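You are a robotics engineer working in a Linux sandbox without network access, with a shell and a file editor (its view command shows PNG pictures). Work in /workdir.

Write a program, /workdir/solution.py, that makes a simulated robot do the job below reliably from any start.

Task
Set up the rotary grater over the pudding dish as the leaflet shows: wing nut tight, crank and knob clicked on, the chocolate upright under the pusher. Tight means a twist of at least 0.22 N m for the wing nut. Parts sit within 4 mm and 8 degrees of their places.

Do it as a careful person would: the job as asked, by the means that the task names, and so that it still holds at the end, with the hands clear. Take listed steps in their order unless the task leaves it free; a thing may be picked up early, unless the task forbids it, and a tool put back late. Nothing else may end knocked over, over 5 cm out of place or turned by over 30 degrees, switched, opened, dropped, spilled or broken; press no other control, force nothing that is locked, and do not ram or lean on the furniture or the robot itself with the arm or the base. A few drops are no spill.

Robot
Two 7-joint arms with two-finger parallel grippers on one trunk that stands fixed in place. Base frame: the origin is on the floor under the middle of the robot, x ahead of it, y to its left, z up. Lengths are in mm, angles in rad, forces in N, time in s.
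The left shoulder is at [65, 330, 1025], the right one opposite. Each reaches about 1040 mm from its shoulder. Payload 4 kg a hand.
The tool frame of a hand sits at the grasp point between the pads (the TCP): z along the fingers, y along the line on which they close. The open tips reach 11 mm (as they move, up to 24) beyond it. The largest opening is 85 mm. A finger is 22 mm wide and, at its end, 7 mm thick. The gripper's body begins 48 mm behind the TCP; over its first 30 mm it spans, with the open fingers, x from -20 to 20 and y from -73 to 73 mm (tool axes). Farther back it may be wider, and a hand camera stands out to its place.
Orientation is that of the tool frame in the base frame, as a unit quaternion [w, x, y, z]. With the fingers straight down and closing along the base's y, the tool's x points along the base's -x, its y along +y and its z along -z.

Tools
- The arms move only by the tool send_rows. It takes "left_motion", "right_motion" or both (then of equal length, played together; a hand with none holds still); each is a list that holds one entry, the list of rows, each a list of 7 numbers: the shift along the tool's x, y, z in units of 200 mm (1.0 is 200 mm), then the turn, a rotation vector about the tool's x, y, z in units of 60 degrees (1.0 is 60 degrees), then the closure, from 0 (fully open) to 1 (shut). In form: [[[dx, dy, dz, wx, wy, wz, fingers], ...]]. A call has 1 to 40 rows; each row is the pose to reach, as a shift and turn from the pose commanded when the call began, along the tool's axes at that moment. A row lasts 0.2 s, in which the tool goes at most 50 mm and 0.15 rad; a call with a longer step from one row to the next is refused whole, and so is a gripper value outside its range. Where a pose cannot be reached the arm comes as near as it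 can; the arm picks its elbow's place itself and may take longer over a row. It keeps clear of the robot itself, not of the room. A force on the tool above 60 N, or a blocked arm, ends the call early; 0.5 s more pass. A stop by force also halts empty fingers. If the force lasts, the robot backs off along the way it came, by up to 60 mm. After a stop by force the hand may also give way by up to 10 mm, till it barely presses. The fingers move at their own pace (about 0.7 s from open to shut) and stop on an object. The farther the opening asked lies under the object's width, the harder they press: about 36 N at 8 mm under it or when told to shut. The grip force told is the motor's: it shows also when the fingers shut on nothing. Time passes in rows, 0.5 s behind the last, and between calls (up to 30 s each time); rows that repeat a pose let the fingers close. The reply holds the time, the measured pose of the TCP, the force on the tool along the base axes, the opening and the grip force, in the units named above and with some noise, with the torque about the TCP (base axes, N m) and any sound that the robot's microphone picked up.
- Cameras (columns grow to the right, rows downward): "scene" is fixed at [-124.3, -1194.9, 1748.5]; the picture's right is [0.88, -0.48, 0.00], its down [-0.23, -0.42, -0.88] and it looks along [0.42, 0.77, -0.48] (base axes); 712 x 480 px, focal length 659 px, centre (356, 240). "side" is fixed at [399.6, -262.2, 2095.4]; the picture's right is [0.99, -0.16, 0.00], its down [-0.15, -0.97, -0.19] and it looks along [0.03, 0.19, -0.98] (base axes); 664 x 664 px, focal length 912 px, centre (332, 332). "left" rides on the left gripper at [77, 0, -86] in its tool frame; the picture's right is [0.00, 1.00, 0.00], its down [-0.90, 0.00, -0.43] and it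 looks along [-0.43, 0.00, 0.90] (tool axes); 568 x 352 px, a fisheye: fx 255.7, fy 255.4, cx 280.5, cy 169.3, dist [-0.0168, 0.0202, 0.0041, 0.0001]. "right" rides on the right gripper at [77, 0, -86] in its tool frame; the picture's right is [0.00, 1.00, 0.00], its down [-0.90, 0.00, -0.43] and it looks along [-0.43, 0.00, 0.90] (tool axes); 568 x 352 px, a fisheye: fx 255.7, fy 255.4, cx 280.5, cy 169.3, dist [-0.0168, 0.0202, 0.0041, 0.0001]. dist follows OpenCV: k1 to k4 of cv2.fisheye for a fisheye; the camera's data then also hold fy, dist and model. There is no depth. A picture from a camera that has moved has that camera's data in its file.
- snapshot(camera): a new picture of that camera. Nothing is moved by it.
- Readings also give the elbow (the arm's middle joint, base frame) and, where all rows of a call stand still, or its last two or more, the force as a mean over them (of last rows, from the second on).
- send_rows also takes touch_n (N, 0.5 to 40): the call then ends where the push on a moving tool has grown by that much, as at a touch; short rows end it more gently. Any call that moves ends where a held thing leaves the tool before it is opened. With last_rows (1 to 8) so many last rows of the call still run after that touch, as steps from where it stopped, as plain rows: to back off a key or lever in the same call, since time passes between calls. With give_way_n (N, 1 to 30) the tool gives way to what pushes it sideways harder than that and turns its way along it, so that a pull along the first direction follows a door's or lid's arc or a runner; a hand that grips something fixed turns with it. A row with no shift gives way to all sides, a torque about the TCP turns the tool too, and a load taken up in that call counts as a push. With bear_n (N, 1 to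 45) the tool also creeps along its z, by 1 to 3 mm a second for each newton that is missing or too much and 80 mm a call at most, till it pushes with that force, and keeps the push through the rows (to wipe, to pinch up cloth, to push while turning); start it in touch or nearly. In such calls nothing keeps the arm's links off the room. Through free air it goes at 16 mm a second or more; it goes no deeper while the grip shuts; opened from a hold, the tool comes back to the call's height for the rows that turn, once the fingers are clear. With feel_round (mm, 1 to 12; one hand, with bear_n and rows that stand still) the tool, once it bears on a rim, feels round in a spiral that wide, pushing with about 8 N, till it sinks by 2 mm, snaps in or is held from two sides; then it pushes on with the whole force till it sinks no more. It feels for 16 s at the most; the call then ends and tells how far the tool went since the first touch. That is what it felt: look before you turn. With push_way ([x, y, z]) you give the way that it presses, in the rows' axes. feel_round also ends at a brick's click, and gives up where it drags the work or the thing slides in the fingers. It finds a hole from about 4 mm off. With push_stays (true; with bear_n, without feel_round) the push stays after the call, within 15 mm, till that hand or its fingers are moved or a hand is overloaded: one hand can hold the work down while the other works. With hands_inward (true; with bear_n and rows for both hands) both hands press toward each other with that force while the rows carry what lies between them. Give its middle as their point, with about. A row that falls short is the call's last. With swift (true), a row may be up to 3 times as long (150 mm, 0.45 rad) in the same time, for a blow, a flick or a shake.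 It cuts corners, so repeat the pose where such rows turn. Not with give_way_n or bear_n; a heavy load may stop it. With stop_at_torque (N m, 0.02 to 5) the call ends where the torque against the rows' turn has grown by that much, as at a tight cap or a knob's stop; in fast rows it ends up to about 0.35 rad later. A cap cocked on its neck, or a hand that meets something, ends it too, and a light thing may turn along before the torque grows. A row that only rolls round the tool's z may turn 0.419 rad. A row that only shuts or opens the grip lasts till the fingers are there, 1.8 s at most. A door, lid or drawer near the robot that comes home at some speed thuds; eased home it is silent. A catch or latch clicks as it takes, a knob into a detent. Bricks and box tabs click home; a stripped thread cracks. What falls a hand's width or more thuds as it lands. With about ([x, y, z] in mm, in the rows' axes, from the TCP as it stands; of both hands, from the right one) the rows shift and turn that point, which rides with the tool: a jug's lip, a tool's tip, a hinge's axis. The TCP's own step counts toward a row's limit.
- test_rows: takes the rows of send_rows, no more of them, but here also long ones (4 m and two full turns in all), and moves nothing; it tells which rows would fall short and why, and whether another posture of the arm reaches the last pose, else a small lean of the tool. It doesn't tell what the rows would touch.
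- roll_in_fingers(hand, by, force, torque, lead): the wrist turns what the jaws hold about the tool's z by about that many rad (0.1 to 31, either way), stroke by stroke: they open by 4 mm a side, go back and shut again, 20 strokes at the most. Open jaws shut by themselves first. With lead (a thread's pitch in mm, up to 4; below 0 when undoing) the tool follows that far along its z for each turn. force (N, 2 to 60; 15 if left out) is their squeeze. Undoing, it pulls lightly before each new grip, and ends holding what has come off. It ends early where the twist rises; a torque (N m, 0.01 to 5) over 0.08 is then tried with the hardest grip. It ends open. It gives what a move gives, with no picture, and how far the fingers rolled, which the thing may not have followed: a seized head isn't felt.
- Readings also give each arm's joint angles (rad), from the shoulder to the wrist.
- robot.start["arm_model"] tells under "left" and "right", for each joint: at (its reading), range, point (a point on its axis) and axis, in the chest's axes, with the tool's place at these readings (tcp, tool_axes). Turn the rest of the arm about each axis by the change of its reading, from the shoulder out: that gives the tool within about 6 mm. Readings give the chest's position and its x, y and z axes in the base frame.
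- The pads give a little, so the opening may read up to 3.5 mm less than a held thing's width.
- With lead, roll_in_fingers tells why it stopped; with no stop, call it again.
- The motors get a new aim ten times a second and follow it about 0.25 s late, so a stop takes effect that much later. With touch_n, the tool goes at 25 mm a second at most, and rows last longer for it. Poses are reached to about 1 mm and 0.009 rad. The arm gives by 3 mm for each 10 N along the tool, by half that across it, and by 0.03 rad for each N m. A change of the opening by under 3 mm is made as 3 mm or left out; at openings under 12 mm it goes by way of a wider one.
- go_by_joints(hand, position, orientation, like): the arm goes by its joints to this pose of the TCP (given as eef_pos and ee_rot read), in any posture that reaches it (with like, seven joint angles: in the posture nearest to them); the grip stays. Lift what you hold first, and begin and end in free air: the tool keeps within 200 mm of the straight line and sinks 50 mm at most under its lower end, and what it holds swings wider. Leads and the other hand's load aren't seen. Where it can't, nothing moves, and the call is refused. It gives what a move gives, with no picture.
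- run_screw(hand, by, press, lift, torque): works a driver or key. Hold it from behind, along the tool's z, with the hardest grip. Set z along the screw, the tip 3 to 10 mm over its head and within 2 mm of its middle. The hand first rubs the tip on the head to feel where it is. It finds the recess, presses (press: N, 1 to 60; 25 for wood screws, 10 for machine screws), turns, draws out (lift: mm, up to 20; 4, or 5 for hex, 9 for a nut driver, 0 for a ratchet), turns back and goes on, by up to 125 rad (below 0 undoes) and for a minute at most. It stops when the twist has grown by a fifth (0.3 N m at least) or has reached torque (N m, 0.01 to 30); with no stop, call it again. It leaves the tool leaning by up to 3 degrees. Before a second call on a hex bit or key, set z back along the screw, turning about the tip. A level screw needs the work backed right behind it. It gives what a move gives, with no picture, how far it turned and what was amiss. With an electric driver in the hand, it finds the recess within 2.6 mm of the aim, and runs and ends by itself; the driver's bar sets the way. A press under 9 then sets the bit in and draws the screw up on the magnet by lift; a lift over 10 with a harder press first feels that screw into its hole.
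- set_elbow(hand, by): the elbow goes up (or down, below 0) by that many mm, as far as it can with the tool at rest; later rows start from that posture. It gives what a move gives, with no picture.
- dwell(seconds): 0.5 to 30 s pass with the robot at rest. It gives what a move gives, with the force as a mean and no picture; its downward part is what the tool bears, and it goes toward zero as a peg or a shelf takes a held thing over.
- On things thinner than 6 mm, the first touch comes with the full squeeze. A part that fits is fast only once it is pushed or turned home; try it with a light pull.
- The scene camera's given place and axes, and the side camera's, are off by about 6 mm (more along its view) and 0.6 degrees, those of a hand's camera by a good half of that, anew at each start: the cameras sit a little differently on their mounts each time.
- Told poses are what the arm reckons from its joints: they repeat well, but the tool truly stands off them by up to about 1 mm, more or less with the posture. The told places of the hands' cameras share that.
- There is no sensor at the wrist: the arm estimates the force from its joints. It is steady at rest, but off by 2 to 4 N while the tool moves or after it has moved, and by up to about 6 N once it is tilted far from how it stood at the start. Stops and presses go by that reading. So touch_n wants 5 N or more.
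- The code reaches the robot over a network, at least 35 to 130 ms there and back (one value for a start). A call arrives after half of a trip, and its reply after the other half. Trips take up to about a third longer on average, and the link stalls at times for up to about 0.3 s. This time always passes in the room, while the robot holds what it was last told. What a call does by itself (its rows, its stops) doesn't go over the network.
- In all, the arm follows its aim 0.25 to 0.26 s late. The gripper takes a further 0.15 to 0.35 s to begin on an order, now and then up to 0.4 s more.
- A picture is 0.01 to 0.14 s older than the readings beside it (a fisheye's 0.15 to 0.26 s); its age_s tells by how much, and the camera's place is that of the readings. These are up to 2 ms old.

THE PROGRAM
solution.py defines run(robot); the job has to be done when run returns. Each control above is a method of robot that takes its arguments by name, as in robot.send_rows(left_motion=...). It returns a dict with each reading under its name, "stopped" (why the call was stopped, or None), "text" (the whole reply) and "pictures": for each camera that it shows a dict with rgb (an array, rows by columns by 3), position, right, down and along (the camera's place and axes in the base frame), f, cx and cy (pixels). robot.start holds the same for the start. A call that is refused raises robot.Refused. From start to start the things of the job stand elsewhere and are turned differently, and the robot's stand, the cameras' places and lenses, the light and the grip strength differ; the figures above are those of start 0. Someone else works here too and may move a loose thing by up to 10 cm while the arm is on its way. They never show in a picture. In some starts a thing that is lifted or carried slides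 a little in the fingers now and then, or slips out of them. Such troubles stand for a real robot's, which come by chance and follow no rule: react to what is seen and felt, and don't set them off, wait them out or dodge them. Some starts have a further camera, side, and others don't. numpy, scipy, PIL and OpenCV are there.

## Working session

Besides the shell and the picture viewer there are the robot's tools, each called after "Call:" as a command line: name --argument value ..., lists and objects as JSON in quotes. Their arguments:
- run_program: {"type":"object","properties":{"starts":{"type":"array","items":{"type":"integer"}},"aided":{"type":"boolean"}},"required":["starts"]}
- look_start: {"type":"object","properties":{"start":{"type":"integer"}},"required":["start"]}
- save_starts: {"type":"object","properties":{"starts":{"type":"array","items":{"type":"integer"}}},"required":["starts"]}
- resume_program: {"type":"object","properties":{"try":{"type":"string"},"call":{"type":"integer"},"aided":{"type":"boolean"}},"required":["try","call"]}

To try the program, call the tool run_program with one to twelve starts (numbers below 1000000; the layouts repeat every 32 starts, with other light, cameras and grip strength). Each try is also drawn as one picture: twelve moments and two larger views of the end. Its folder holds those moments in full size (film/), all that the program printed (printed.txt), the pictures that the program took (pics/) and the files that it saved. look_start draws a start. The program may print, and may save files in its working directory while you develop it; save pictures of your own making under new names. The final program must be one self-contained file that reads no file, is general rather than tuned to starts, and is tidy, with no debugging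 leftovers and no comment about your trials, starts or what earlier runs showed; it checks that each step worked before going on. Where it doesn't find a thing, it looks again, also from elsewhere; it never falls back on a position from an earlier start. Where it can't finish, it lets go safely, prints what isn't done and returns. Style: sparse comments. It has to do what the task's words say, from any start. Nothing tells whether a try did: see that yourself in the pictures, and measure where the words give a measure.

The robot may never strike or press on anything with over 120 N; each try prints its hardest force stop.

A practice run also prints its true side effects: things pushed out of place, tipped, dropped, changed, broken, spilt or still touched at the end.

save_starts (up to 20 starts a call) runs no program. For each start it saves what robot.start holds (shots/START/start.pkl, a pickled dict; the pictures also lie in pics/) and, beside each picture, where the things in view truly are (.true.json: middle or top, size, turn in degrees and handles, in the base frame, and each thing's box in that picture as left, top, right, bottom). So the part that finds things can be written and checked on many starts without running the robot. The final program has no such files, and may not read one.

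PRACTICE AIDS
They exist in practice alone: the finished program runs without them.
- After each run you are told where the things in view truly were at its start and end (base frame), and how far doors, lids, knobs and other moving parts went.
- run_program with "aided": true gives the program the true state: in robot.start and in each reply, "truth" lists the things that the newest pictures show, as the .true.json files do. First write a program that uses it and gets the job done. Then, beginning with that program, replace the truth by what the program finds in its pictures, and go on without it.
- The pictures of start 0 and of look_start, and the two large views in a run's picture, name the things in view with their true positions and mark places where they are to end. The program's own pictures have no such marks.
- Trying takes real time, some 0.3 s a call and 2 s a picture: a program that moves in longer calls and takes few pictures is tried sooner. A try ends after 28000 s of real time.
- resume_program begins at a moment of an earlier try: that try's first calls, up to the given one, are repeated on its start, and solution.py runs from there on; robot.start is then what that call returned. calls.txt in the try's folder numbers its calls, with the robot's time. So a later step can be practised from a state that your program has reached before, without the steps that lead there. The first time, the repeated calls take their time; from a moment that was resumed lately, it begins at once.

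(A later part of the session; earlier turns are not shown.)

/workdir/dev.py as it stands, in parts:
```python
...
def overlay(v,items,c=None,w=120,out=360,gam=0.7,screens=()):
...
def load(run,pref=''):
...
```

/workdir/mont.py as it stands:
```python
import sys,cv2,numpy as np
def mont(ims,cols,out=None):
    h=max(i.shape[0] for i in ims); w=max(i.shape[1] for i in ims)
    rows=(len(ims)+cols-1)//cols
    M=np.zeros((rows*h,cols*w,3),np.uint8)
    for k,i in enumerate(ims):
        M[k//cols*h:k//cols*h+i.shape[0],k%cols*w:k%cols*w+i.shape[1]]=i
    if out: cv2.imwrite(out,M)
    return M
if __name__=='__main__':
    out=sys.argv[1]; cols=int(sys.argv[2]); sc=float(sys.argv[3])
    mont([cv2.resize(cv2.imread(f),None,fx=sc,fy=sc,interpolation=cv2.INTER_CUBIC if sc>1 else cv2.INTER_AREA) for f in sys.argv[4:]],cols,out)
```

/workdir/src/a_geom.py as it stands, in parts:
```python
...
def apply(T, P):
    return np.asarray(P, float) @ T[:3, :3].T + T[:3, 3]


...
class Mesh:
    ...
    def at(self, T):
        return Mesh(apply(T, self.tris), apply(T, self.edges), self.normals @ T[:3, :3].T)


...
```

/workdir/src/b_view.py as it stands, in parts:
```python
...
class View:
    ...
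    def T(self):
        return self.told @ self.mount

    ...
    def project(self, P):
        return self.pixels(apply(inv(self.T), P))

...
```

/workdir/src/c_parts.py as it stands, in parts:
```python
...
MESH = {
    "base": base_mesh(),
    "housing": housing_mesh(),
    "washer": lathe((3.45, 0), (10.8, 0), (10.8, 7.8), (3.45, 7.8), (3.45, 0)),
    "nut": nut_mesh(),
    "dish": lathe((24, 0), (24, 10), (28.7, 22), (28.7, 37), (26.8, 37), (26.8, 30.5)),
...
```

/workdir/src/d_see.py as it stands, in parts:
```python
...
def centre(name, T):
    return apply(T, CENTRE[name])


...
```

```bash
                ex = [l for l in r['text'].split('\n') if l.strip() and not l.startswith(('left_','right_','chest','clock','truth','left joints','right joints','stops so far','hardest press'))]
                side = kw.get('hand') or ('left' if 'left_motion' in kw else 'right' if 'right_motion' in kw else None)
                opts = {k: v for k, v in kw.items() if k in ('touch_n', 'feel_round', 'stop_at_torque')}
                for sd in ([side] if side and not ('left_motion' in kw and 'right_motion' in kw) else ['left','right'] if side else []):
                    log('  .', name[:4], sd[0], np.array(r[sd + '_eef_pos']), 'F', np.array(r[sd + '_contact_force']), 'Mz', r[sd + '_moment'][2], 'op', r[sd + '_opening'], opts or '', ' | '.join(ex)[:260])
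                if not side and ex: log('  .', name, ' | '.join(ex)[:260])
            return r
        return f
def _mid(name):
    P = MESH[name].tris.reshape(-1, 3); return (P.min(0) + P.max(0)) / 2
def _err(job, name):
    t = getattr(job.robot, 'truth', {}).get(name)
    return '' if t is None or name not in job.at else f"err {apply(job.at[name], _mid(name)) - t['centre']} tilt {t.get('tilt')} yaw {t.get('yaw')}"
def _show(x):
    if isinstance(x, Plan):
        E = x.goal.pose @ inv(x.held)
        return f'<{x.name} {x.arm.side} c{x.cost:.0f} w{x.width:.0f} lean {lean(x.pick):.0f}/{lean(E):.0f} cam {E[2,0]:.1f} n{len(x.poses)} to {x.goal.pose[:3,3]}>'
    if isinstance(x, Arm): return x.side
    if isinstance(x, Match): return f'M({x.share:.2f},{x.length})'
    if isinstance(x, (str, bool, float, np.floating)): return f'{x:.2f}' if isinstance(x, (float, np.floating)) else str(x)
    if isinstance(x, tuple): return ' '.join(map(_show, x))
    return ''
def _wrap(cls, name, tag=False, quiet=False):
    f = getattr(cls, name)
    @functools.wraps(f)
    def g(self, *a, **k):
        if tag: _TAG[0] = name + '_' + next((x.name if isinstance(x, Plan) else x for x in a if isinstance(x, (Plan, str))), '')
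        if not quiet: log(name, *map(_show, a))
        if name == 'step':
            with open('steps.pkl', 'ab') as o: pickle.dump(_state(self), o)
        _DEPTH[0] += 1; before = dict(self.at)
        try: r = f(self, *a, **k)
        except Exception as e:
            _DEPTH[0] -= 1
            if not hasattr(e, 'told'): log('!!', name, repr(e)[:200]); e.told = 1
            raise
        _DEPTH[0] -= 1
        if name.startswith('locate') or name == 'confirm':
            n = a[1] if name == 'locate' else 'base' if name == 'locate_assembly' else a[1].holds if name == 'locate_in_hand' else a[0]
            T = r.pose if name == 'confirm' and isinstance(r, Match) else self.at[n]
            log(name, n, _show(_LAST[0]), _show(r), 'moved', centre(n, T) - centre(n, before[n]), f'{apart(n, T, before[n])[1]:.1f}deg', _err(self, n))
        elif name == 'recognise':
            for n in self.at:
                if n not in before or before[n] is not self.at[n]: log('   found', n, centre(n, self.at[n]), self.at[n][2, :3], _err(self, n))
            log('   missing', self.missing)
        elif _show(r) and name != 'step': log(name, '->', _show(r))
        return r
    setattr(cls, name, g)
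_LAST = [None]
_fit0 = fit
def fit(*a, **k):
    _LAST[0] = _fit0(*a, **k); return _LAST[0]
for _n in ('step', 'next_move', 'lay_anew', 'insert', 'click_on', 'let_go', 'recover', 'back_drum', 'recognise', 'nut_postures'):
    if hasattr(Job, _n): _wrap(Job, _n)
for _n in ('take', 'set_down', 'seat', 'tighten', 'aim', 'find_missing', 'get_bearings', 'turn_base', 'inspect'):
    if hasattr(Job, _n): _wrap(Job, _n, True, _n == 'find_missing')
for _n in ('locate', 'locate_assembly', 'locate_in_hand', 'confirm'): _wrap(Job, _n, quiet=True)
_init0 = Job.__init__
def _init(self, robot):
    _init0(self, robot); _JOB.append(self)
Job.__init__ = _init
_run0 = run
RESUME = None
def run(robot):
    if RESUME:
        import glob
        d = glob.glob(f'/workdir/runs/{RESUME[0]}')[0]; S = []
        with open(d + '/steps.pkl', 'rb') as f:
            while f.peek(1): S.append(pickle.load(f))
        st = [s for s in S if s['n'] == RESUME[1]][-1]; _N[0] = st['n']
        robot.start.setdefault('arm_model', pickle.load(open('/workdir/shots/0/start.pkl', 'rb'))['arm_model'])
        def bearings(job):
            job.at, job.loose, job.missing, job.corner, job.tight, job.moves = (st[k] for k in ('at', 'loose', 'missing', 'corner', 'tight', 'moves'))
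            job.room = kitchen(job.corner)
            for a in job.arms: a.mount, a.closure, a.holds, a.held, a.width = st['arms'][a.side]
        Job.get_bearings = bearings
    try: _run0(_Robot(robot))
    except Exception:
        log(traceback.format_exc()); print(traceback.format_exc()[-600:])
    log('END', _JOB[0].reply['clock'], 'loose', _JOB[0].loose); print('calls', _N[0], 'real', round(time.time() - _T0), 'loose', _JOB[0].loose)
E
cat > mk.sh <<'E'
#!/bin/sh
# mk.sh [final | RUNDIR CALL]
cd /workdir
if [ "$1" = final ]; then cat src/[a-z]_*.py > solution.py; exit; fi
cat src/[a-z]_*.py dev_tail.py > solution.py
if [ -n "$1" ]; then echo "RESUME = ('$1', $2)" >> solution.py; fi
E
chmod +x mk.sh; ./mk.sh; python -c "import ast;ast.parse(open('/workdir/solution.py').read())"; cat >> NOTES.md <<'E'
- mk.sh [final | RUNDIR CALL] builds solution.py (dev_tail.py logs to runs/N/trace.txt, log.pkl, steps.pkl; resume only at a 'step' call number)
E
```

```text
(no output)
```

Call:
run_program --starts '[2]' --aided true

```text
start 2: the program ran to its end; ended at 2931 s after 1222 calls; force stops 0; side effects: gr crank is still touched; picture: runs/030_start2/film.png
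truly, at the start (base frame, mm): grater base middle [549.0, 18.0, 927.0], turned -90.0 degrees; grater housing middle [498.0, 187.0, 965.0], turned 140.0 degrees; thick washer middle [434.0, -8.0, 904.0], turned -149.0 degrees; pudding dish middle [606.0, 202.0, 918.0], turned -70.0 degrees; grater drum middle [692.0, 93.0, 929.0], turned -112.0 degrees; grater hopper middle [709.0, -66.0, 920.0], turned 108.0 degrees; chocolate chunk middle [675.0, 0.0, 915.0], turned 171.0 degrees; grater pusher middle [710.0, -169.0, 928.0], turned -167.0 degrees; wing nut middle [639.0, -97.0, 909.0], turned 87.0 degrees; grater crank middle [560.0, -171.0, 915.0], turned 49.0 degrees; crank knob middle [439.0, -96.0, 912.0], turned -74.0 degrees
truly, at the end (base frame, mm): grater base middle [560.0, 16.0, 927.0], turned -86.0 degrees; grater housing middle [556.0, -16.0, 983.0], turned -86.0 degrees; thick washer middle [520.0, -16.0, 929.0], turned 47.0 degrees; pudding dish middle [573.0, 54.0, 927.0], turned -178.0 degrees; grater drum middle [577.0, -12.0, 1007.0], turned 3.0 degrees; grater hopper middle [709.0, -66.0, 920.0], turned 108.0 degrees; chocolate chunk middle [675.0, 0.0, 915.0], turned 171.0 degrees; grater pusher middle [710.0, -169.0, 928.0], turned -167.0 degrees; wing nut middle [520.0, -16.0, 942.0], turned -32.0 degrees; grater crank middle [585.0, -88.0, 984.0], turned 5.0 degrees; crank knob middle [439.0, -96.0, 912.0], turned -74.0 degrees; drum rest middle [693.0, 96.0, 906.0], turned -103.0 degrees; top left drawer unit drawer middle [628.0, 8.0, 780.0], slid to 0.0 (shut 0.0, open 470.0); grater leaflet middle [856.0, 19.0, 1033.0], turned -89.0 degrees; small burner cap middle [619.0, -402.0, 931.0], turned -90.0 degrees; small burner crown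 middle [619.0, -402.0, 923.0], turned -90.0 degrees
truly, parts that move: oven mode dial turns from 0 (shut) to 270 (open) degrees: 0 at the start, 0 to 0 on the way, 0 at the end; front left knob turns from 0 (shut) to 160 (open) degrees: 0 at the start, 0 to 0 on the way, 0 at the end; top left drawer unit drawer slides from 0 (shut) to 470 (open) mm: 0 at the start, 0 to 0 on the way, 0 at the end; fridge door turns from 0 (shut) to 112 (open) degrees: 0 at the start, 0 to 0 on the way, 0 at the end; back left knob turns from 0 (shut) to 160 (open) degrees: 0 at the start, 0 to 0 on the way, 0 at the end; second left drawer unit drawer slides from 0 (shut) to 470 (open) mm: 0 at the start, 0 to 0 on the way, 0 at the end
trying again: the wing nut doesn't get tight
trying again: the wing nut doesn't get tight
trying again: the base isn't where it was
trying again: the wing nut doesn't get tight
trying again: the wing nut doesn't get tight
trying again: the crank doesn't click on
trying again: the crank doesn't click on
trying again: the crank doesn't click on
trying again: the crank doesn't click on
trying again: the crank doesn't click on
trying again: the crank doesn't click on
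trying again: the crank doesn't click on
trying again: the crank doesn't click on
   try: r = f(self, *a, **k)
             ~^^^^^^^^^^^^^^^
  File "solution.py", line 1710, in click_on
    raise Trouble(f"the {name} doesn't click on")
<run_path>.Trouble: the crank doesn't click on

During handling of the above exception, another exception occurred:

Traceback (most recent call last):
  File "solution.py", line 1945, in run
    try: _run0(_Robot(robot))
         ~~~~~^^^^^^^^^^^^^^^
  File "solution.py", line 1842, in run
    job.do()
    ~~~~~~^^
  File "solution.py", line 1834, in do
    raise Lost("too many things went wrong")
<run_path>.Lost: too many things went wrong

calls 1222 real 3641 loose {'crank', 'hopper', 'pusher', 'chocolate', 'knob'}
```

```bash
cd /workdir; grep -v '^\[[0-9]* [0-9]*s\] *\. ' runs/030_start2/trace.txt | cut -c1-200 | head -90
```

```text
[0 0s]  get_bearings
[41 55s]   recognise  True
[41 64s]      found base [549.8  17.9 911.8] [0. 0. 1.] err [ 0.8 -0.1  0.5] tilt 0 yaw -90.0
[41 64s]      found housing [485.7 173.7 973. ] [-0. -0.  1.] err [-0.2  0.1  0. ] tilt 0 yaw 140.0
[41 64s]      found drum [696.  105.8 929.7] [-1.  0. -0.] err [ 1.  -0.3  0.7] tilt 90 yaw -112.0
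[41 64s]      found dish [606.1 201.7 919.2] [-0.  0.  1.] err [ 0.1 -0.3  0.9] tilt 0 yaw -70.0
[41 64s]      found hopper [709.8 -65.8 920.3] [0. 0. 1.] err [0.8 0.2 0.5] tilt 0 yaw 108.0
[41 64s]      found crank [ 559.1 -173.9  909.8] [ 0. -0.  1.] err [ 1.3 -0.6  0.6] tilt 0 yaw 49.0
[41 64s]      found pusher [ 711.  -169.4  927.9] [ 0. -0.  1.] err [ 1.  -0.4  0.6] tilt 0 yaw -167.0
[41 64s]      found chocolate [675.6   0.5 915. ] [0. 0. 1.] err [0.6 0.5 0. ] tilt 0 yaw 171.0
[41 64s]      found knob [439.7 -97.8 911.5] [1.  0.1 0.1] err [ 0.5 -1.  -0.4] tilt 86 yaw -74.0
[41 64s]      found washer [434.7  -8.3 903.9] [0. 0. 1.] err [ 0.7 -0.3 -0.1] tilt 0 yaw -149.0
[41 64s]      found nut [640.1 -96.7 908.1] [ 0. -0.  1.] err [1.1 0.3 1.2] tilt 0 yaw 87.0
[41 64s]      missing set()
[41 64s]  step
[41 64s]   next_move housing
[41 68s]   next_move -> <housing left c11 w37 lean 10/10 cam 0.2 n11 to [565.8 -11.8 918.1]> True
[41 68s]   seat <housing left c11 w37 lean 10/10 cam 0.2 n11 to [565.8 -11.8 918.1]>
[41 68s]    take <housing left c11 w37 lean 10/10 cam 0.2 n11 to [565.8 -11.8 918.1]>
[50 88s]     locate housing M(0.79,246)  moved [-1.2  0.2 -0.3] 0.9deg err [-1.7  0.5 -0.2] tilt 0 yaw 140.0
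[65 114s]    aim <housing left c11 w37 lean 10/10 cam 0.2 n11 to [565.8 -11.8 918.1]>
[67 116s]     locate_in_hand housing M(0.79,188) 0.79 moved [-0.8  0.2  0.5] 0.8deg err [-0.2 -0.4  0.7] tilt 0 yaw -90.0
[67 116s]     locate_assembly base M(0.90,95)  moved [-1.2 -1.7 -0.1] 0.0deg err [-0.4 -1.8  0.5] tilt 0 yaw -90.0
[67 116s]    insert left 
[69 125s]    let_go left
[74 130s]    confirm housing M(0.78,252) M(0.78,252) moved [-0.1  0.4  0.6] 0.7deg err [-0.3 -1.9  0.1] tilt 0 yaw -90.0
[74 130s]  step
[74 130s]   next_move washer
[74 132s]   next_move -> <washer right c16 w22 lean 50/50 cam 0.8 n4 to [506.4 -13.5 924.7]> True
[74 132s]   seat <washer right c16 w22 lean 50/50 cam 0.8 n4 to [506.4 -13.5 924.7]>
[74 132s]    take <washer right c16 w22 lean 50/50 cam 0.8 n4 to [506.4 -13.5 924.7]>
[84 148s]     locate washer M(0.88,45)  moved [0.1 0.7 0. ] 2.0deg err [ 0.8  0.4 -0.1] tilt 0 yaw -149.0
[92 159s]    aim <washer right c16 w22 lean 50/50 cam 0.8 n4 to [506.4 -13.5 924.7]>
[94 161s]     locate_in_hand washer M(0.79,46) 0.79 moved [0.1 0.  0.2] 0.1deg err [ 1.1 -0.1  0.3] tilt 0 yaw -149.0
[94 161s]     locate_assembly base M(0.86,441)  moved [1.  1.9 1.2] 0.1deg err [0.6 0.1 1.7] tilt 0 yaw -90.0
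[94 161s]    insert right 
[96 168s]    let_go right
[101 174s]    confirm washer M(0.83,45) M(0.83,45) moved [0.  0.5 0.3] 0.5deg err [ 0.4 -0.7  0.8] tilt 0 yaw -148.0
[101 174s]  step
[101 174s]   next_move nut
[101 176s]   next_move -> <nut right c11 w16 lean 20/20 cam 0.3 n6 to [507.4 -11.7 939.9]> True
[101 176s]   seat <nut right c11 w16 lean 20/20 cam 0.3 n6 to [507.4 -11.7 939.9]>
[101 176s]    take <nut right c11 w16 lean 20/20 cam 0.3 n6 to [507.4 -11.7 939.9]>
[113 196s]     locate nut M(0.73,61)  moved [-0.5  0.   0. ] 0.3deg err [0.6 0.3 1.2] tilt 0 yaw 87.0
[123 213s]    aim <nut right c11 w16 lean 20/20 cam 0.3 n6 to [507.4 -11.7 939.9]>
[125 216s]     locate_in_hand nut M(0.79,70) 0.79 moved [ 0.2 -0.3 -0.1] 0.3deg err [0.1 0.2 0.8] tilt 0 yaw 14.0
[125 216s]     locate_assembly base M(0.92,595)  moved [-0.5  0.2 -0.4] 0.1deg err [0.1 0.3 1.2] tilt 0 yaw -90.0
[125 216s]    insert right 
[127 222s]    let_go right
[132 228s]    confirm nut M(0.80,62) M(0.80,62) moved [ 0.5 -0.5 -0. ] 0.5deg err [-0.1  0.5  0.8] tilt 0 yaw 14.0
[132 228s]  step
[132 228s]   tighten
[132 228s]    nut_postures
[132 228s]    nut_postures -> right  
[143 244s]    locate_assembly base M(0.86,523)  moved [ 0.8 -0.1  0.4] 0.3deg err [0.9 0.2 1.6] tilt 0 yaw -90.0
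[287 788s]   !! tighten Trouble("the wing nut doesn't get tight")
[287 788s]  recover
[288 789s]  step
[288 789s]   tighten
[288 789s]    nut_postures
[288 790s]    nut_postures -> right  
[295 798s]    locate_assembly base M(0.78,532)  moved [-0.7 -0.6 -0.1] 0.2deg err [ 1.2 -0.4  1.6] tilt 0 yaw -91.0
[426 1281s]   !! tighten Trouble("the wing nut doesn't get tight")
[426 1281s]  recover
[427 1282s]  step
[427 1282s]   tighten
[427 1282s]    nut_postures
[427 1282s]    nut_postures -> right  
[434 1290s]    !! locate_assembly Trouble("the base isn't where it was")
[434 1290s]  recover
[434 1290s]  step
[448 1306s]    recognise  False
[448 1308s]       found base [555.4  17.1 912.3] [-0.  0.  1.] err [1.4 0.1 1. ] tilt 0 yaw -90.0
[448 1308s]       found housing [567.6 -15.5 991.6] [-0.  0.  1.] err [1.5 0.  0.6] tilt 0 yaw -89.0
[448 1308s]       found washer [513.2 -12.7 929.1] [ 0. -0.  1.] err [1.2 0.3 0.1] tilt 0 yaw 45.0
[448 1308s]       found nut [513.2 -12.7 946.6] [0. 0. 1.] err [1.2 0.3 6.6] tilt 0 yaw -20.0
[448 1308s]       missing set()
[448 1308s]   tighten
[448 1308s]    nut_postures
[448 1308s]    nut_postures -> right  
[454 1317s]    locate_assembly base M(0.73,526)  moved [-0.2 -0.1  0.3] 0.1deg err [1.1 0.  1.3] tilt 0 yaw -90.0
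[585 1817s]   !! tighten Trouble("the wing nut doesn't get tight")
[585 1817s]  recover
[586 1818s]  step
[586 1818s]   tighten
[586 1818s]    nut_postures
[586 1818s]    nut_postures -> right  
[593 1825s]    locate_assembly base M(0.80,526)  moved [ 2.2 -0.2  0.2] 1.1deg err [ 1.3 -0.2  1.5] tilt 0 yaw -89.0
[724 2292s]   !! tighten Trouble("the wing nut doesn't get tight")
[724 2292s]  recover
```

```bash
cd /workdir; awk '/tighten/{f=1} f{print; n++} n>200{exit}' runs/030_start2/trace.txt | cut -c1-190 | sed 's/the commanded pose is now the measured one//' | awk 'NR<30 || (NR>95 && NR<150)'
```

```text
[132 228s]   tighten
[132 228s]    nut_postures
[132 228s]    nut_postures -> right  
[133 229s]      . send r [ 488.   -16.8 1016.3] F [-2.1 -0.8 -0.8] Mz 0.01 op 46.1  
[134 233s]      . go_b r [ 380.6  -75.3 1006. ] F [-1.  -1.3  2.2] Mz -0.03 op 46.1  
[135 234s]      . go_b r [ 304.2 -110.6  999.7] F [-0.3 -1.6  0.5] Mz -0.11 op 46.1  
[136 236s]      . go_b r [ 251.9 -164.6  955.5] F [0.6 0.6 1.4] Mz -0.01 op 46.1  
[137 237s]      . go_b r [ 263.5 -168.9  936.5] F [ 0.4 -0.7  0. ] Mz 0.05 op 46.1  
[138 238s]      . go_b r [ 285.1 -134.1  921.4] F [-0.3 -0.1  0.6] Mz 0.15 op 46.1  
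[139 239s]      . go_b r [304.1  61.7 909. ] F [-0.8 -0.6  0.3] Mz 0.13 op 46.1  
[140 241s]      . go_b r [ 271.1  203.3 1047.2] F [-2.  -0.3  0.2] Mz 0.04 op 46.1  
[141 242s]      . go_b r [461.8 -11.8 991.1] F [-1.4  1.   0.5] Mz 0.1 op 46.1  
[143 244s]    locate_assembly base M(0.86,523)  moved [ 0.8 -0.1  0.4] 0.3deg err [0.9 0.2 1.6] tilt 0 yaw -90.0
[144 246s]      . send r [494.  -11.3 959.1] F [-0.8 -0.7  1.2] Mz 0.27 op 46.1 {'touch_n': 12} 
[145 246s]      . send r [494.8 -14.4 960.3] F [-1.5 -0.4 -0.7] Mz 0.14 op 46.1  
[146 249s]      . send r [495.5 -15.  960.1] F [-1.  -3.   0.5] Mz 0.18 op 16.0  
[147 254s]      . send r [500.5  -1.5 959.9] F [ 2.1 -4.3  2.8] Mz 0.04 op 16.0 {'stop_at_torque': 0.7} 
[148 257s]      . send r [500.5  -1.5 959.9] F [ 2.1  0.2 -0.3] Mz 0.05 op 46.1  
[149 260s]      . send r [500.8 -20.9 959.1] F [-1.6 -0.8  0.1] Mz -0.02 op 45.5  
[150 262s]      . send r [500.8 -22.8 958.9] F [-0.1 -3.7  0.3] Mz 0.18 op 15.1  
[151 271s]      . send r [500.7  -1.5 958.8] F [ 0.9 -4.3  1.9] Mz 0.07 op 14.8 {'stop_at_torque': 0.7} 
[152 273s]      . send r [500.7  -1.5 958.8] F [0.  0.8 1.3] Mz 0.11 op 46.1  
[153 276s]      . send r [498.6 -18.9 960.6] F [-0.7 -1.9  0.7] Mz 0.26 op 46.1  
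[154 278s]      . send r [501.8 -21.2 960.3] F [ 1.  -2.9  0.5] Mz 0.09 op 34.0  
[155 285s]      . send r [501.6  -3.  959.7] F [ 1.2 -9.   3.5] Mz 0.35 op 34.0 {'stop_at_torque': 0.7} 
[156 287s]      . send r [501.6  -3.  959.8] F [-1.1 -2.2 -0.1] Mz 0.4 op 46.4  
[157 290s]      . send r [491.7 -11.8 957.4] F [-2.  -0.2  0.3] Mz 0.14 op 46.4  
[158 293s]      . send r [493.9 -17.  958.3] F [-1.4 -7.1  1.5] Mz 0.03 op 15.7  
[159 299s]      . send r [499.    0.6 958.4] F [-2.1 -9.2 -0.2] Mz 0.01 op 15.1 {'stop_at_torque': 0.7} 
[229 555s]      . send r [501.7 -17.3 959.8] F [ 1.8 -2.4  1. ] Mz 0.11 op 34.0  
[230 568s]      . send r [500.5  -5.4 959.2] F [ 1.  -8.8  2.3] Mz 0.15 op 34.0 {'stop_at_torque': 0.7} 
[232 573s]      . send r [500.5  -5.4 959.2] F [ 0.6 -0.5  0.9] Mz 0.16 op 46.4  
[233 575s]      . send r [493.5 -10.1 959.6] F [-0.8 -0.9  0.5] Mz 0.3 op 46.4  
[234 577s]      . send r [495.7 -14.5 959.5] F [-0.1 -4.2 -0.5] Mz 0.0 op 16.0  
[235 588s]      . send r [499.8  -3.1 959.1] F [ -3.6 -10.6  -0.4] Mz 0.0 op 15.1 {'stop_at_torque': 0.7} 
[237 593s]      . send r [499.7  -3.2 959.1] F [ 0.4  0.3 -0.8] Mz 0.1 op 46.1  
[238 595s]      . send r [499.6 -15.  959. ] F [-0.4 -1.6 -1.1] Mz 0.26 op 46.1  
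[239 598s]      . send r [501.9 -16.2 959.4] F [ 0.5 -2.7  1. ] Mz 0.02 op 34.0  
[240 612s]      . send r [499.9  -5.8 959.3] F [ -1.1 -10.4   0.7] Mz 0.1 op 34.0 {'stop_at_torque': 0.7} 
[242 616s]      . send r [499.8  -5.8 959.2] F [ 0.4 -0.1 -0.8] Mz 0.15 op 46.4  
[243 618s]      . send r [493.6  -9.6 959.2] F [-0.2 -0.9 -1.1] Mz 0.3 op 46.4  
[244 621s]      . send r [495.7 -14.  959.2] F [ 1.7 -7.4  0.2] Mz 0.26 op 15.7  
[245 629s]      . send r [498.3   0.6 959. ] F [-4.9 -8.6  1.2] Mz 0.64 op 15.7 {'stop_at_torque': 0.7} 
[247 633s]      . send r [498.3   0.6 958.9] F [ 0.  -0.1  0.2] Mz 0.16 op 46.1  
[248 636s]      . send r [500.6 -18.6 959.8] F [-1.5 -0.9 -0.2] Mz 0.13 op 46.1  
[249 638s]      . send r [497.3 -16.4 959.8] F [-6.2 -2.6  0.5] Mz 0.36 op 34.0  
[250 648s]      . send r [501.   -3.  959.3] F [-9.  -4.9  1.6] Mz 0.71 op 15.7 {'stop_at_torque': 0.7} 
[252 652s]      . send r [501.   -3.  959.2] F [0.3 0.4 0.3] Mz 0.06 op 46.1  
[253 655s]      . send r [503.6 -21.8 959. ] F [-2.2 -2.2  0. ] Mz 0.09 op 46.1  
[254 657s]      . send r [498.7 -18.8 958.6] F [-7.9 -0.7  1.2] Mz 0.38 op 34.0  
[255 668s]      . send r [503.5  -7.1 959.7] F [-6.  -7.2  2.8] Mz 0.71 op 15.7 {'stop_at_torque': 0.7} 
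[257 672s]      . send r [503.4  -7.  959.5] F [ 0.  -0.1  1.1] Mz 0.23 op 46.4  
[258 675s]      . send r [502.1 -18.7 959.1] F [-1.3 -1.7 -1.6] Mz 0.06 op 46.4  
[259 677s]      . send r [501.4 -18.6 959.2] F [-2.1 -2.7  2.1] Mz 0.49 op 34.0  
[260 687s]      . send r [500.5  -3.4 959.4] F [-1.6 -5.1  2.1] Mz 0.62 op 15.7 {'stop_at_torque': 0.7} 
[262 691s]      . send r [500.5  -3.3 959.4] F [-0.9  2.2  0.2] Mz 0.03 op 46.1  
[263 693s]      . send r [501.4 -19.2 959.4] F [-1.2 -2.7  0.3] Mz 0.22 op 46.1  
[264 695s]      . send r [501.3 -19.7 959.3] F [-3.5 -1.1  0.6] Mz 0.21 op 34.0  
[265 704s]      . send r [500.   -2.4 959. ] F [-0.3 -4.4 -0.2] Mz 0.16 op 15.1 {'stop_at_torque': 0.7} 
[267 709s]      . send r [500.   -2.4 958.9] F [0.8 2.9 0. ] Mz -0.12 op 46.1  
[268 711s]      . send r [501.3 -20.8 959.8] F [-0.6 -1.2 -1. ] Mz 0.15 op 46.1  
[269 713s]      . send r [501.4 -20.7 959.7] F [-0.7 -1.4 -1.2] Mz 0.16 op 34.0  
[270 722s]      . send r [496.5   2.3 959.9] F [-5.  -0.8  3.3] Mz 0.56 op 16.4 {'stop_at_torque': 0.7} 
[272 727s]      . send r [496.3   2.4 959.8] F [-0.7  0.  -0.4] Mz 0.13 op 45.5  
[273 729s]      . send r [505.  -25.1 959. ] F [-0.7 -1.3 -0.2] Mz 0.21 op 45.5  
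[274 731s]      . send r [500.4 -21.8 959.5] F [-6.2  0.1  1. ] Mz 0.21 op 34.0  
[275 741s]      . send r [502.5  -5.4 958.3] F [-6.5 -4.7  1.8] Mz 0.36 op 15.1 {'stop_at_torque': 0.7} 
[277 746s]      . send r [502.4  -5.4 958.2] F [0.7 0.8 0.6] Mz 0.2 op 46.1  
[278 749s]      . send r [502.6 -20.6 959.7] F [-1.1  0.5  0.8] Mz 0.09 op 46.1  
[279 751s]      . send r [501.7 -20.2 959.9] F [-3.2 -1.5 -0.9] Mz 0.34 op 34.0  
[280 762s]      . send r [500.5  -2.9 958.8] F [-4.9 -5.7 -0.1] Mz 0.78 op 15.7 {'stop_at_torque': 0.7} 
[282 767s]      . send r [500.5  -2.9 958.7] F [-0.1  0.3 -0.4] Mz 0.19 op 46.1  
[283 769s]      . send r [501.  -19.5 960. ] F [-0.9 -2.3 -0.5] Mz 0.2 op 46.1  
[284 771s]      . send r [501.7 -20.2 960.4] F [-0.2 -2.  -0.1] Mz 0.22 op 34.0  
[285 783s]      . send r [496.1   2.7 959.3] F [-3.1  0.6  4.2] Mz 0.56 op 16.7 {'stop_at_torque': 0.7} 
[287 788s]      . send r [496.    2.9 959.2] F [-0.6  0.3 -0.4] Mz 0.19 op 46.1  
[287 788s]   !! tighten Trouble("the wing nut doesn't get tight")
[287 788s]  recover
[288 789s]     . send r [487.6  21.1 982.7] F [ 0.6 -0.6  0.8] Mz 0.13 op 46.1  
[288 789s]  step
[288 789s]   tighten
[288 789s]    nut_postures
[288 790s]    nut_postures -> right  
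```

```bash
cd /workdir; awk '/next_move dish/{f=1} f{print; n++} n>175{exit}' runs/030_start2/trace.txt | grep -v go_b | sed 's/; the commanded pose is now the measured one//; s/the force on the tool changed by as much as was asked/TOUCH/' | cut -c1-170
```

```text
[804 2525s]   next_move dish
[804 2536s]   next_move -> <dish left c20 w57 lean 30/30 cam 0.5 n7 to [572.6  54.  916.1]> True
[804 2536s]   seat <dish left c20 w57 lean 30/30 cam 0.5 n7 to [572.6  54.  916.1]>
[804 2536s]    take <dish left c20 w57 lean 30/30 cam 0.5 n7 to [572.6  54.  916.1]>
[807 2547s]       . send l [ 149.8  300.  1149.9] F [-0.1  1.2  1.5] Mz 0.11 op 69.7  
[813 2556s]       . send l [602.9 198.9 996.9] F [ 0.8 -0.3  0. ] Mz 0.01 op 69.7  
[815 2558s]     locate dish M(0.85,109)  moved [-1.1  0.1 -0.2] 0.7deg err [-0.9 -0.2  0.7] tilt 0 yaw -70.0
[816 2559s]       . send l [601.6 198.8 976. ] F [ 0.7 -0.1  2.8] Mz 0.2 op 69.7 {'touch_n': 12} 
[817 2561s]       . send l [601.6 199.4 942.2] F [0.6 0.4 2.4] Mz 0.3 op 69.7 {'touch_n': 10} 
[818 2562s]       . send l [601.5 199.9 942.2] F [ 0.4 -0.5  1.3] Mz 0.13 op 58.0  
[819 2564s]       . send l [602.5 199.6 966.9] F [ 0.8  0.7 -1.3] Mz 0.02 op 58.0  
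[826 2577s]    aim <dish left c20 w57 lean 30/30 cam 0.5 n7 to [572.6  54.  916.1]>
[828 2579s]     locate_in_hand dish M(0.76,129) 0.76 moved [-0.  -0.8 -0.2] 0.2deg err [-1.3 -0.2  0.5] tilt 0 yaw 180.0
[828 2579s]     locate_assembly base M(0.48,501)  moved [-0.5 -1.  -0.5] 1.1deg err [-0.8  0.2  1. ] tilt 0 yaw -87.0
[828 2579s]    insert left 
[829 2581s]       . send l [571.   57.7 975.9] F [2.6 0.5 1.3] Mz -0.1 op 58.0 {'touch_n': 10} 
[830 2585s]       . send l [570.8  58.3 954.6] F [1.3 0.6 1.2] Mz 0.0 op 58.0 {'touch_n': 7} 
[830 2585s]    let_go left
[831 2586s]       . send l [571.   58.6 954.2] F [1.5 0.5 1.7] Mz -0.05 op 68.8  
[832 2587s]       . send l [567.3  67.7 972.7] F [1.7 1.1 0.6] Mz -0.2 op 68.8  
[833 2588s]       . send l [ 569.6   58.7 1005.8] F [0.6 1.1 1.2] Mz -0.17 op 68.8  
[835 2590s]    confirm dish M(0.80,111) M(0.80,111) moved [ 0.4 -0.6 -4. ] 2.1deg err [-1.6  0.2  7.1] tilt 0 yaw -179.0
[835 2590s]  step
[835 2590s]   next_move drum
[835 2591s]   next_move -> <drum left c22 w53 lean 15/30 cam 0.0 n4 to [ 578.6  -63.  1008.2]> True
[835 2591s]   seat <drum left c22 w53 lean 15/30 cam 0.0 n4 to [ 578.6  -63.  1008.2]>
[835 2591s]    take <drum left c22 w53 lean 15/30 cam 0.0 n4 to [ 578.6  -63.  1008.2]>
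[836 2593s]       . send l [ 569.6   58.7 1005.7] F [0.6 1.1 1.1] Mz -0.16 op 64.8  
[846 2605s]       . send l [699.6 135.1 995.4] F [1.7 0.7 0.7] Mz 0.11 op 64.8  
[848 2607s]     locate drum M(0.33,208)  moved [-1.6  1.3 -0.4] 1.7deg err [-0.9  1.1  0.3] tilt 90 yaw -112.0
[849 2608s]       . send l [698.8 135.4 975.5] F [1.  2.4 2.2] Mz 0.16 op 64.8 {'touch_n': 12} 
[850 2610s]       . send l [699.3 135.3 940.6] F [ 1.6 -0.1  1.9] Mz 0.04 op 64.8 {'touch_n': 10} 
[851 2611s]       . send l [699.3 135.4 940.9] F [ 1.7 -0.1  1.9] Mz 0.03 op 51.7  
[852 2613s]       . send l [699.  135.3 965.4] F [0.9 0.5 0. ] Mz -0.02 op 51.7  
[856 2619s]    aim <drum left c22 w53 lean 15/30 cam 0.0 n4 to [ 578.6  -63.  1008.2]>
[858 2622s]     locate_in_hand drum M(0.28,196) 0.42 moved [-0.1 -0.4  0.1] 0.2deg err [-1.3  0.4 -0.1] tilt 89 yaw 2.0
[858 2622s]     locate_assembly base M(0.84,84)  moved [ 0.4  1.6 -0. ] 0.1deg err [-0.4  1.8  0.9] tilt 0 yaw -87.0
[858 2622s]    insert left 
[859 2624s]       . send l [ 564.2  112.7 1018.3] F [1.9 0.5 0.4] Mz 0.03 op 51.7 {'touch_n': 10} 
[860 2630s]       . send l [ 564.8   77.3 1018.3] F [1.8 2.1 0.3] Mz -0.01 op 51.7 {'touch_n': 7} stopped in row 27 (left hand): TOUCH; the commanded pose now lies on the
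[861 2631s]       . send l [ 565.8   79.3 1018.6] F [2.5 0.9 0.7] Mz 0.15 op 51.7  
[862 2639s]       . send l [ 567.3   27.2 1017.8] F [1.5 2.2 1.2] Mz -0.11 op 51.1 {'feel_round': 4} the left tool went since the first touch: [2.7, -50.3, -0.6] | stoppe
[862 2639s]    let_go left
[863 2640s]       . send l [ 567.3   27.2 1017.8] F [1.6 1.6 1.1] Mz -0.13 op 61.2  
[864 2641s]       . send l [ 557.4   26.1 1035.5] F [ 1.9 -0.1  1.2] Mz 0.07 op 61.2  
[865 2642s]       . send l [ 548.6   26.  1068.9] F [1.5 0.3 1.3] Mz 0.08 op 61.2  
[867 2644s]    confirm drum M(0.64,124) M(0.64,124) moved [-1.4 -0.9 -0.3] 0.7deg err [0.2 2.5 1.2] tilt 90 yaw 3.0
[867 2644s]  step
[867 2644s]   next_move crank
[867 2650s]   next_move -> <crank right c23 w25 lean 20/73 cam 0.8 n8 to [ 578.   -45.9 1008.2]> True
[867 2650s]   seat <crank right c23 w25 lean 20/73 cam 0.8 n8 to [ 578.   -45.9 1008.2]>
[867 2650s]    take <crank right c23 w25 lean 20/73 cam 0.8 n8 to [ 578.   -45.9 1008.2]>
[875 2665s]       . send r [ 149.7 -300.  1149.8] F [-1.5 -1.5 -0.5] Mz 0.11 op 37.3  
[879 2670s]       . send r [ 544.1 -189.7  989.8] F [-1.6 -0.7 -0.8] Mz -0.03 op 37.3  
[881 2672s]     locate crank M(0.78,111)  moved [0.6 0.  0.6] 0.5deg err [ 1.9 -0.5  1.2] tilt 0 yaw 49.0
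[882 2673s]       . send r [ 545.1 -189.3  970.6] F [-1.1 -1.3  0.4] Mz 0.3 op 37.3 {'touch_n': 12} 
[883 2674s]       . send r [ 545.6 -189.5  935.9] F [-1.6 -2.3  1.2] Mz 0.25 op 37.3 {'touch_n': 10} 
[884 2676s]       . send r [ 545.5 -189.8  936.6] F [-1.3 -0.7 -1.4] Mz 0.21 op 24.5  
[885 2677s]       . send r [ 545.6 -190.1  961.7] F [ 0.1 -1.3 -0.6] Mz 0.1 op 24.5  
[893 2691s]    back_drum <crank right c23 w25 lean 20/73 cam 0.8 n8 to [ 578.   -45.9 1008.2]>
[894 2693s]       . send l [ 150.   300.3 1150. ] F [ 1.8  0.3 -0.7] Mz 0.09 op 36.4  
[898 2704s]       . send l [ 572.2   55.  1019. ] F [0.2 0.8 2.7] Mz 0.26 op 36.4 {'touch_n': 12} 
[899 2708s]       . send l [ 573.3   43.2 1019.7] F [0.1 3.6 2.6] Mz 0.1 op 36.4 {'touch_n': 5} 
[900 2710s]       . send l [ 573.3   43.2 1019.7] F [0.3 4.1 2.6] Mz 0.09 op 36.4  
[900 2710s]    aim <crank right c23 w25 lean 20/73 cam 0.8 n8 to [ 578.   -45.9 1008.2]>
[902 2714s]     locate_in_hand crank M(0.15,81) 0.72 moved [ 1.2 -1.2  2.6] 1.0deg err [ 1.3 -2.7  2. ] tilt 90 yaw -19.0
[902 2714s]     locate_assembly base M(0.74,341)  moved [ 0.1 -2.3  0.4] 0.3deg err [-0.3 -0.5  1.3] tilt 0 yaw -87.0
[902 2714s]    insert right 
[903 2718s]       . send r [ 580.7 -105.7 1006.7] F [-0.7 -2.6  0.1] Mz -0.07 op 24.5 {'touch_n': 10} 
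[904 2727s]       . send r [ 579.5  -85.  1007.6] F [-0.5 -5.9 -0.2] Mz -0.21 op 24.5 {'touch_n': 7} stopped in row 18 (right hand): TOUCH; the commanded pose now lies on
[904 2727s]    click_on right 
[905 2729s]       . send l [ 573.3   44.  1019.3] F [0.2 3.1 2.4] Mz 0.09 op 36.4  
[905 2729s]       . send r [ 579.3  -84.7 1007.6] F [ 0.3 -7.6 -0.5] Mz -0.23 op 24.5  
[906 2732s]       . send l [ 573.8   44.3 1019.2] F [-0.6  4.2  2.5] Mz 0.07 op 36.4  
[906 2732s]       . send r [ 579.6  -84.5 1007.6] F [-0.4 -8.6 -0.4] Mz -0.29 op 24.5  
[907 2734s]       . send l [ 573.8   44.3 1019.2] F [-1.2  5.4  2.7] Mz 0.04 op 36.7  
[907 2734s]       . send r [ 579.7  -84.4 1007.4] F [ 0.3 -9.3  0. ] Mz -0.28 op 24.5  
[908 2737s]       . send l [ 573.9   44.4 1019.3] F [-1.2  6.8  2.9] Mz 0.02 op 36.7  
[908 2737s]       . send r [ 580.1  -84.2 1007.5] F [ -0.5 -11.2   0.2] Mz -0.25 op 24.5  
[909 2739s]       . send l [ 574.    44.8 1019.5] F [-1.3  8.3  3. ] Mz -0.02 op 36.7  
[909 2739s]       . send r [ 580.   -83.7 1007.6] F [ -0.3 -12.4   1. ] Mz -0.23 op 24.5  
[910 2742s]       . send l [ 574.3   45.2 1019.7] F [-1.5  8.9  3.1] Mz -0.03 op 36.7  
[910 2742s]       . send r [ 580.2  -83.3 1007.6] F [ -1.7 -14.1   0.9] Mz -0.27 op 24.5  
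[911 2744s]       . send l [ 574.1   45.4 1019.8] F [-1.2 10.5  3.1] Mz -0.06 op 36.7  
[911 2744s]       . send r [ 580.2  -83.1 1007.4] F [ -1.1 -16.1   1.1] Mz -0.17 op 24.5  
[912 2747s]       . send l [ 574.4   45.4 1019.8] F [-2.3 11.2  3.4] Mz -0.09 op 36.7  
[912 2747s]       . send r [ 580.2  -83.1 1007.4] F [ -1.3 -16.7   1.1] Mz -0.21 op 24.5  
[913 2750s]       . send l [ 574.4   45.4 1019.8] F [-2.5 12.4  3.6] Mz -0.1 op 36.7  
[913 2750s]       . send r [ 580.4  -83.1 1007.3] F [ -2.2 -18.3   1.2] Mz -0.18 op 24.5  
[914 2753s]       . send l [ 574.4   45.4 1019.8] F [-2.6 12.5  3.6] Mz -0.11 op 36.7  
[914 2753s]       . send r [ 580.5  -83.1 1007.3] F [ -2.1 -20.1   1.7] Mz -0.19 op 24.5  
[915 2756s]       . send l [ 574.3   45.3 1019.9] F [-2.7 13.8  3.6] Mz -0.11 op 36.7  
[915 2756s]       . send r [ 580.6  -83.  1007.3] F [ -3.  -23.6   2.1] Mz -0.19 op 24.5  
[916 2759s]       . send l [ 574.2   45.3 1019.9] F [-2.9 13.8  3.6] Mz -0.1 op 36.7  
[916 2759s]       . send r [ 580.6  -83.  1007.3] F [ -4.3 -25.7   2.4] Mz -0.18 op 24.5  
[917 2761s]       . send l [ 573.1   43.8 1019.7] F [1.3 1.6 2.4] Mz 0.14 op 36.4  
[917 2761s]       . send r [ 579.2  -84.9 1007.6] F [ 0.  -3.9  0.2] Mz -0.15 op 24.5  
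[918 2765s]       . send r [ 581.  -112.3 1007.2] F [-0.4 -2.9  0.5] Mz -0.02 op 24.5 {'touch_n': 7} 
[918 2765s]    !! click_on Trouble("the crank doesn't click on")
[918 2765s]  recover
[919 2766s]     . send l [ 571.6   68.  1044.3] F [ 1.1 -0.5  1.4] Mz 0.05 op 36.4  
[919 2766s]  step
[919 2766s]   next_move crank
[919 2767s]   next_move -> <crank right c9 w24 lean 72/72 cam 0.8 n7 to [ 578.4  -48.1 1008.6]> True
[919 2767s]   seat <crank right c9 w24 lean 72/72 cam 0.8 n7 to [ 578.4  -48.1 1008.6]>
[929 2785s]    back_drum <crank right c9 w24 lean 72/72 cam 0.8 n7 to [ 578.4  -48.1 1008.6]>
[930 2787s]       . send l [ 149.9  300.3 1150.1] F [1.9 0.  0.1] Mz 0.1 op 36.4  
[936 2800s]       . send l [ 572.4   53.6 1019.7] F [ 0.6 -0.2  2.1] Mz 0.07 op 36.4 {'touch_n': 12} 
[937 2805s]       . send l [ 572.9   43.4 1019.7] F [0.6 1.3 1.7] Mz 0.02 op 36.4 {'touch_n': 5} stopped in row 15 (left hand): TOUCH; the commanded pose now lies on the 
[938 2807s]       . send l [ 573.    43.4 1019.7] F [0.6 1.1 1.5] Mz 0.02 op 36.4  
[938 2807s]    aim <crank right c9 w24 lean 72/72 cam 0.8 n7 to [ 578.4  -48.1 1008.6]>
[940 2810s]     locate_in_hand crank M(0.78,62) 0.78 moved [ 0.1 -0.   0. ] 0.7deg err [ 1.3 -3.1  1.8] tilt 90 yaw 9.0
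[940 2810s]     locate_assembly base M(0.73,353)  moved [ 0.3 -0.4 -0. ] 0.1deg err [ 0.  -0.9  1.3] tilt 0 yaw -87.0
```

View /workdir/runs/030_start2/film.png

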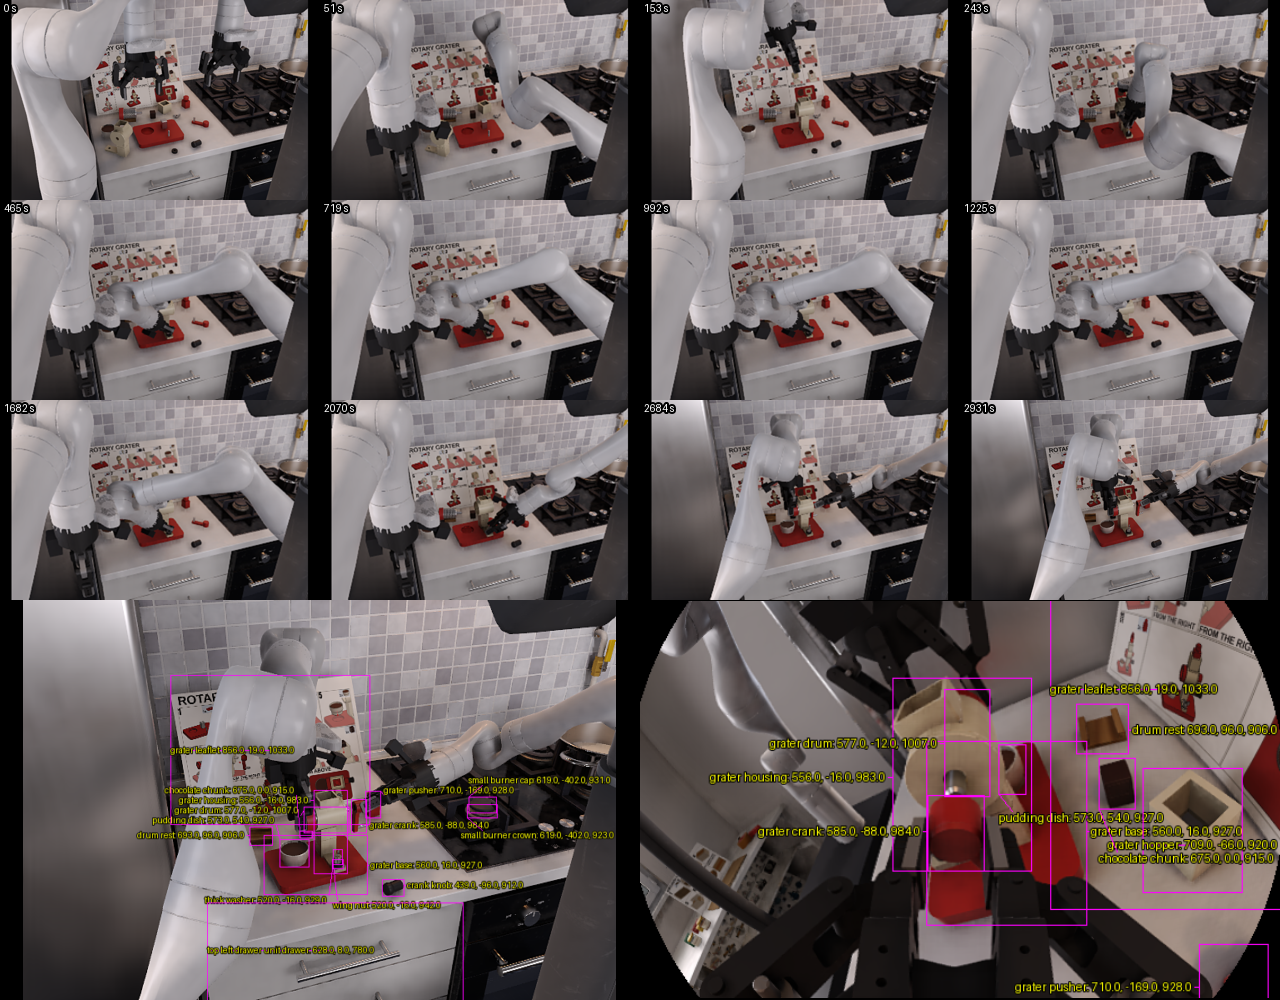

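```bash
cd /workdir; grep -h "TOUCH\|commanded pose now" runs/030_start2/trace.txt | head -2 | cut -c90-420; cat > v/o.py <<'E'
# o.py RUN[:START] tag-prefix-or-@call ... : overlays with the state of the following record
from dev import *
S=load(sys.argv[1]); ims=[]
for key in sys.argv[2:]:
    key,_,w=key.partition('/')
    for i,(s,v) in enumerate(S):
        if s['tag'].startswith(key) or s['tag'].endswith(key):
            st=s['state']; at=st['at']; T=s[s['cam']]; c=v.project(apply(T,(0,0,35)))
            items=[(MESH[n],A) for n,A in at.items() if np.linalg.norm(centre(n,A)-T[:3,3])<220]
            im=overlay(v,items,c=c,w=int(w or 240),out=480,screens=[v.screen]+[apply(A,m.tris) for m,A in items][:0]) if items else v.pic['rgb'][...,::-1].copy()
            cv2.putText(im,s['tag'],(4,16),0,0.55,(0,255,255),2); ims.append(im); break
mont(ims,3,'v/a.png')
E
./py v/o.py 30 @143 take_drum aim_drum aim_crank aim_dish aim_housing
```

```text
7} stopped in row 21 (right hand): the force on the tool changed by as much as was asked; the commanded pose now lies on the row's line, as far along as the tool got
h_n': 7} stopped in row 27 (left hand): the force on the tool changed by as much as was asked; the commanded pose now lies on the row's line, as far along as the tool got
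```

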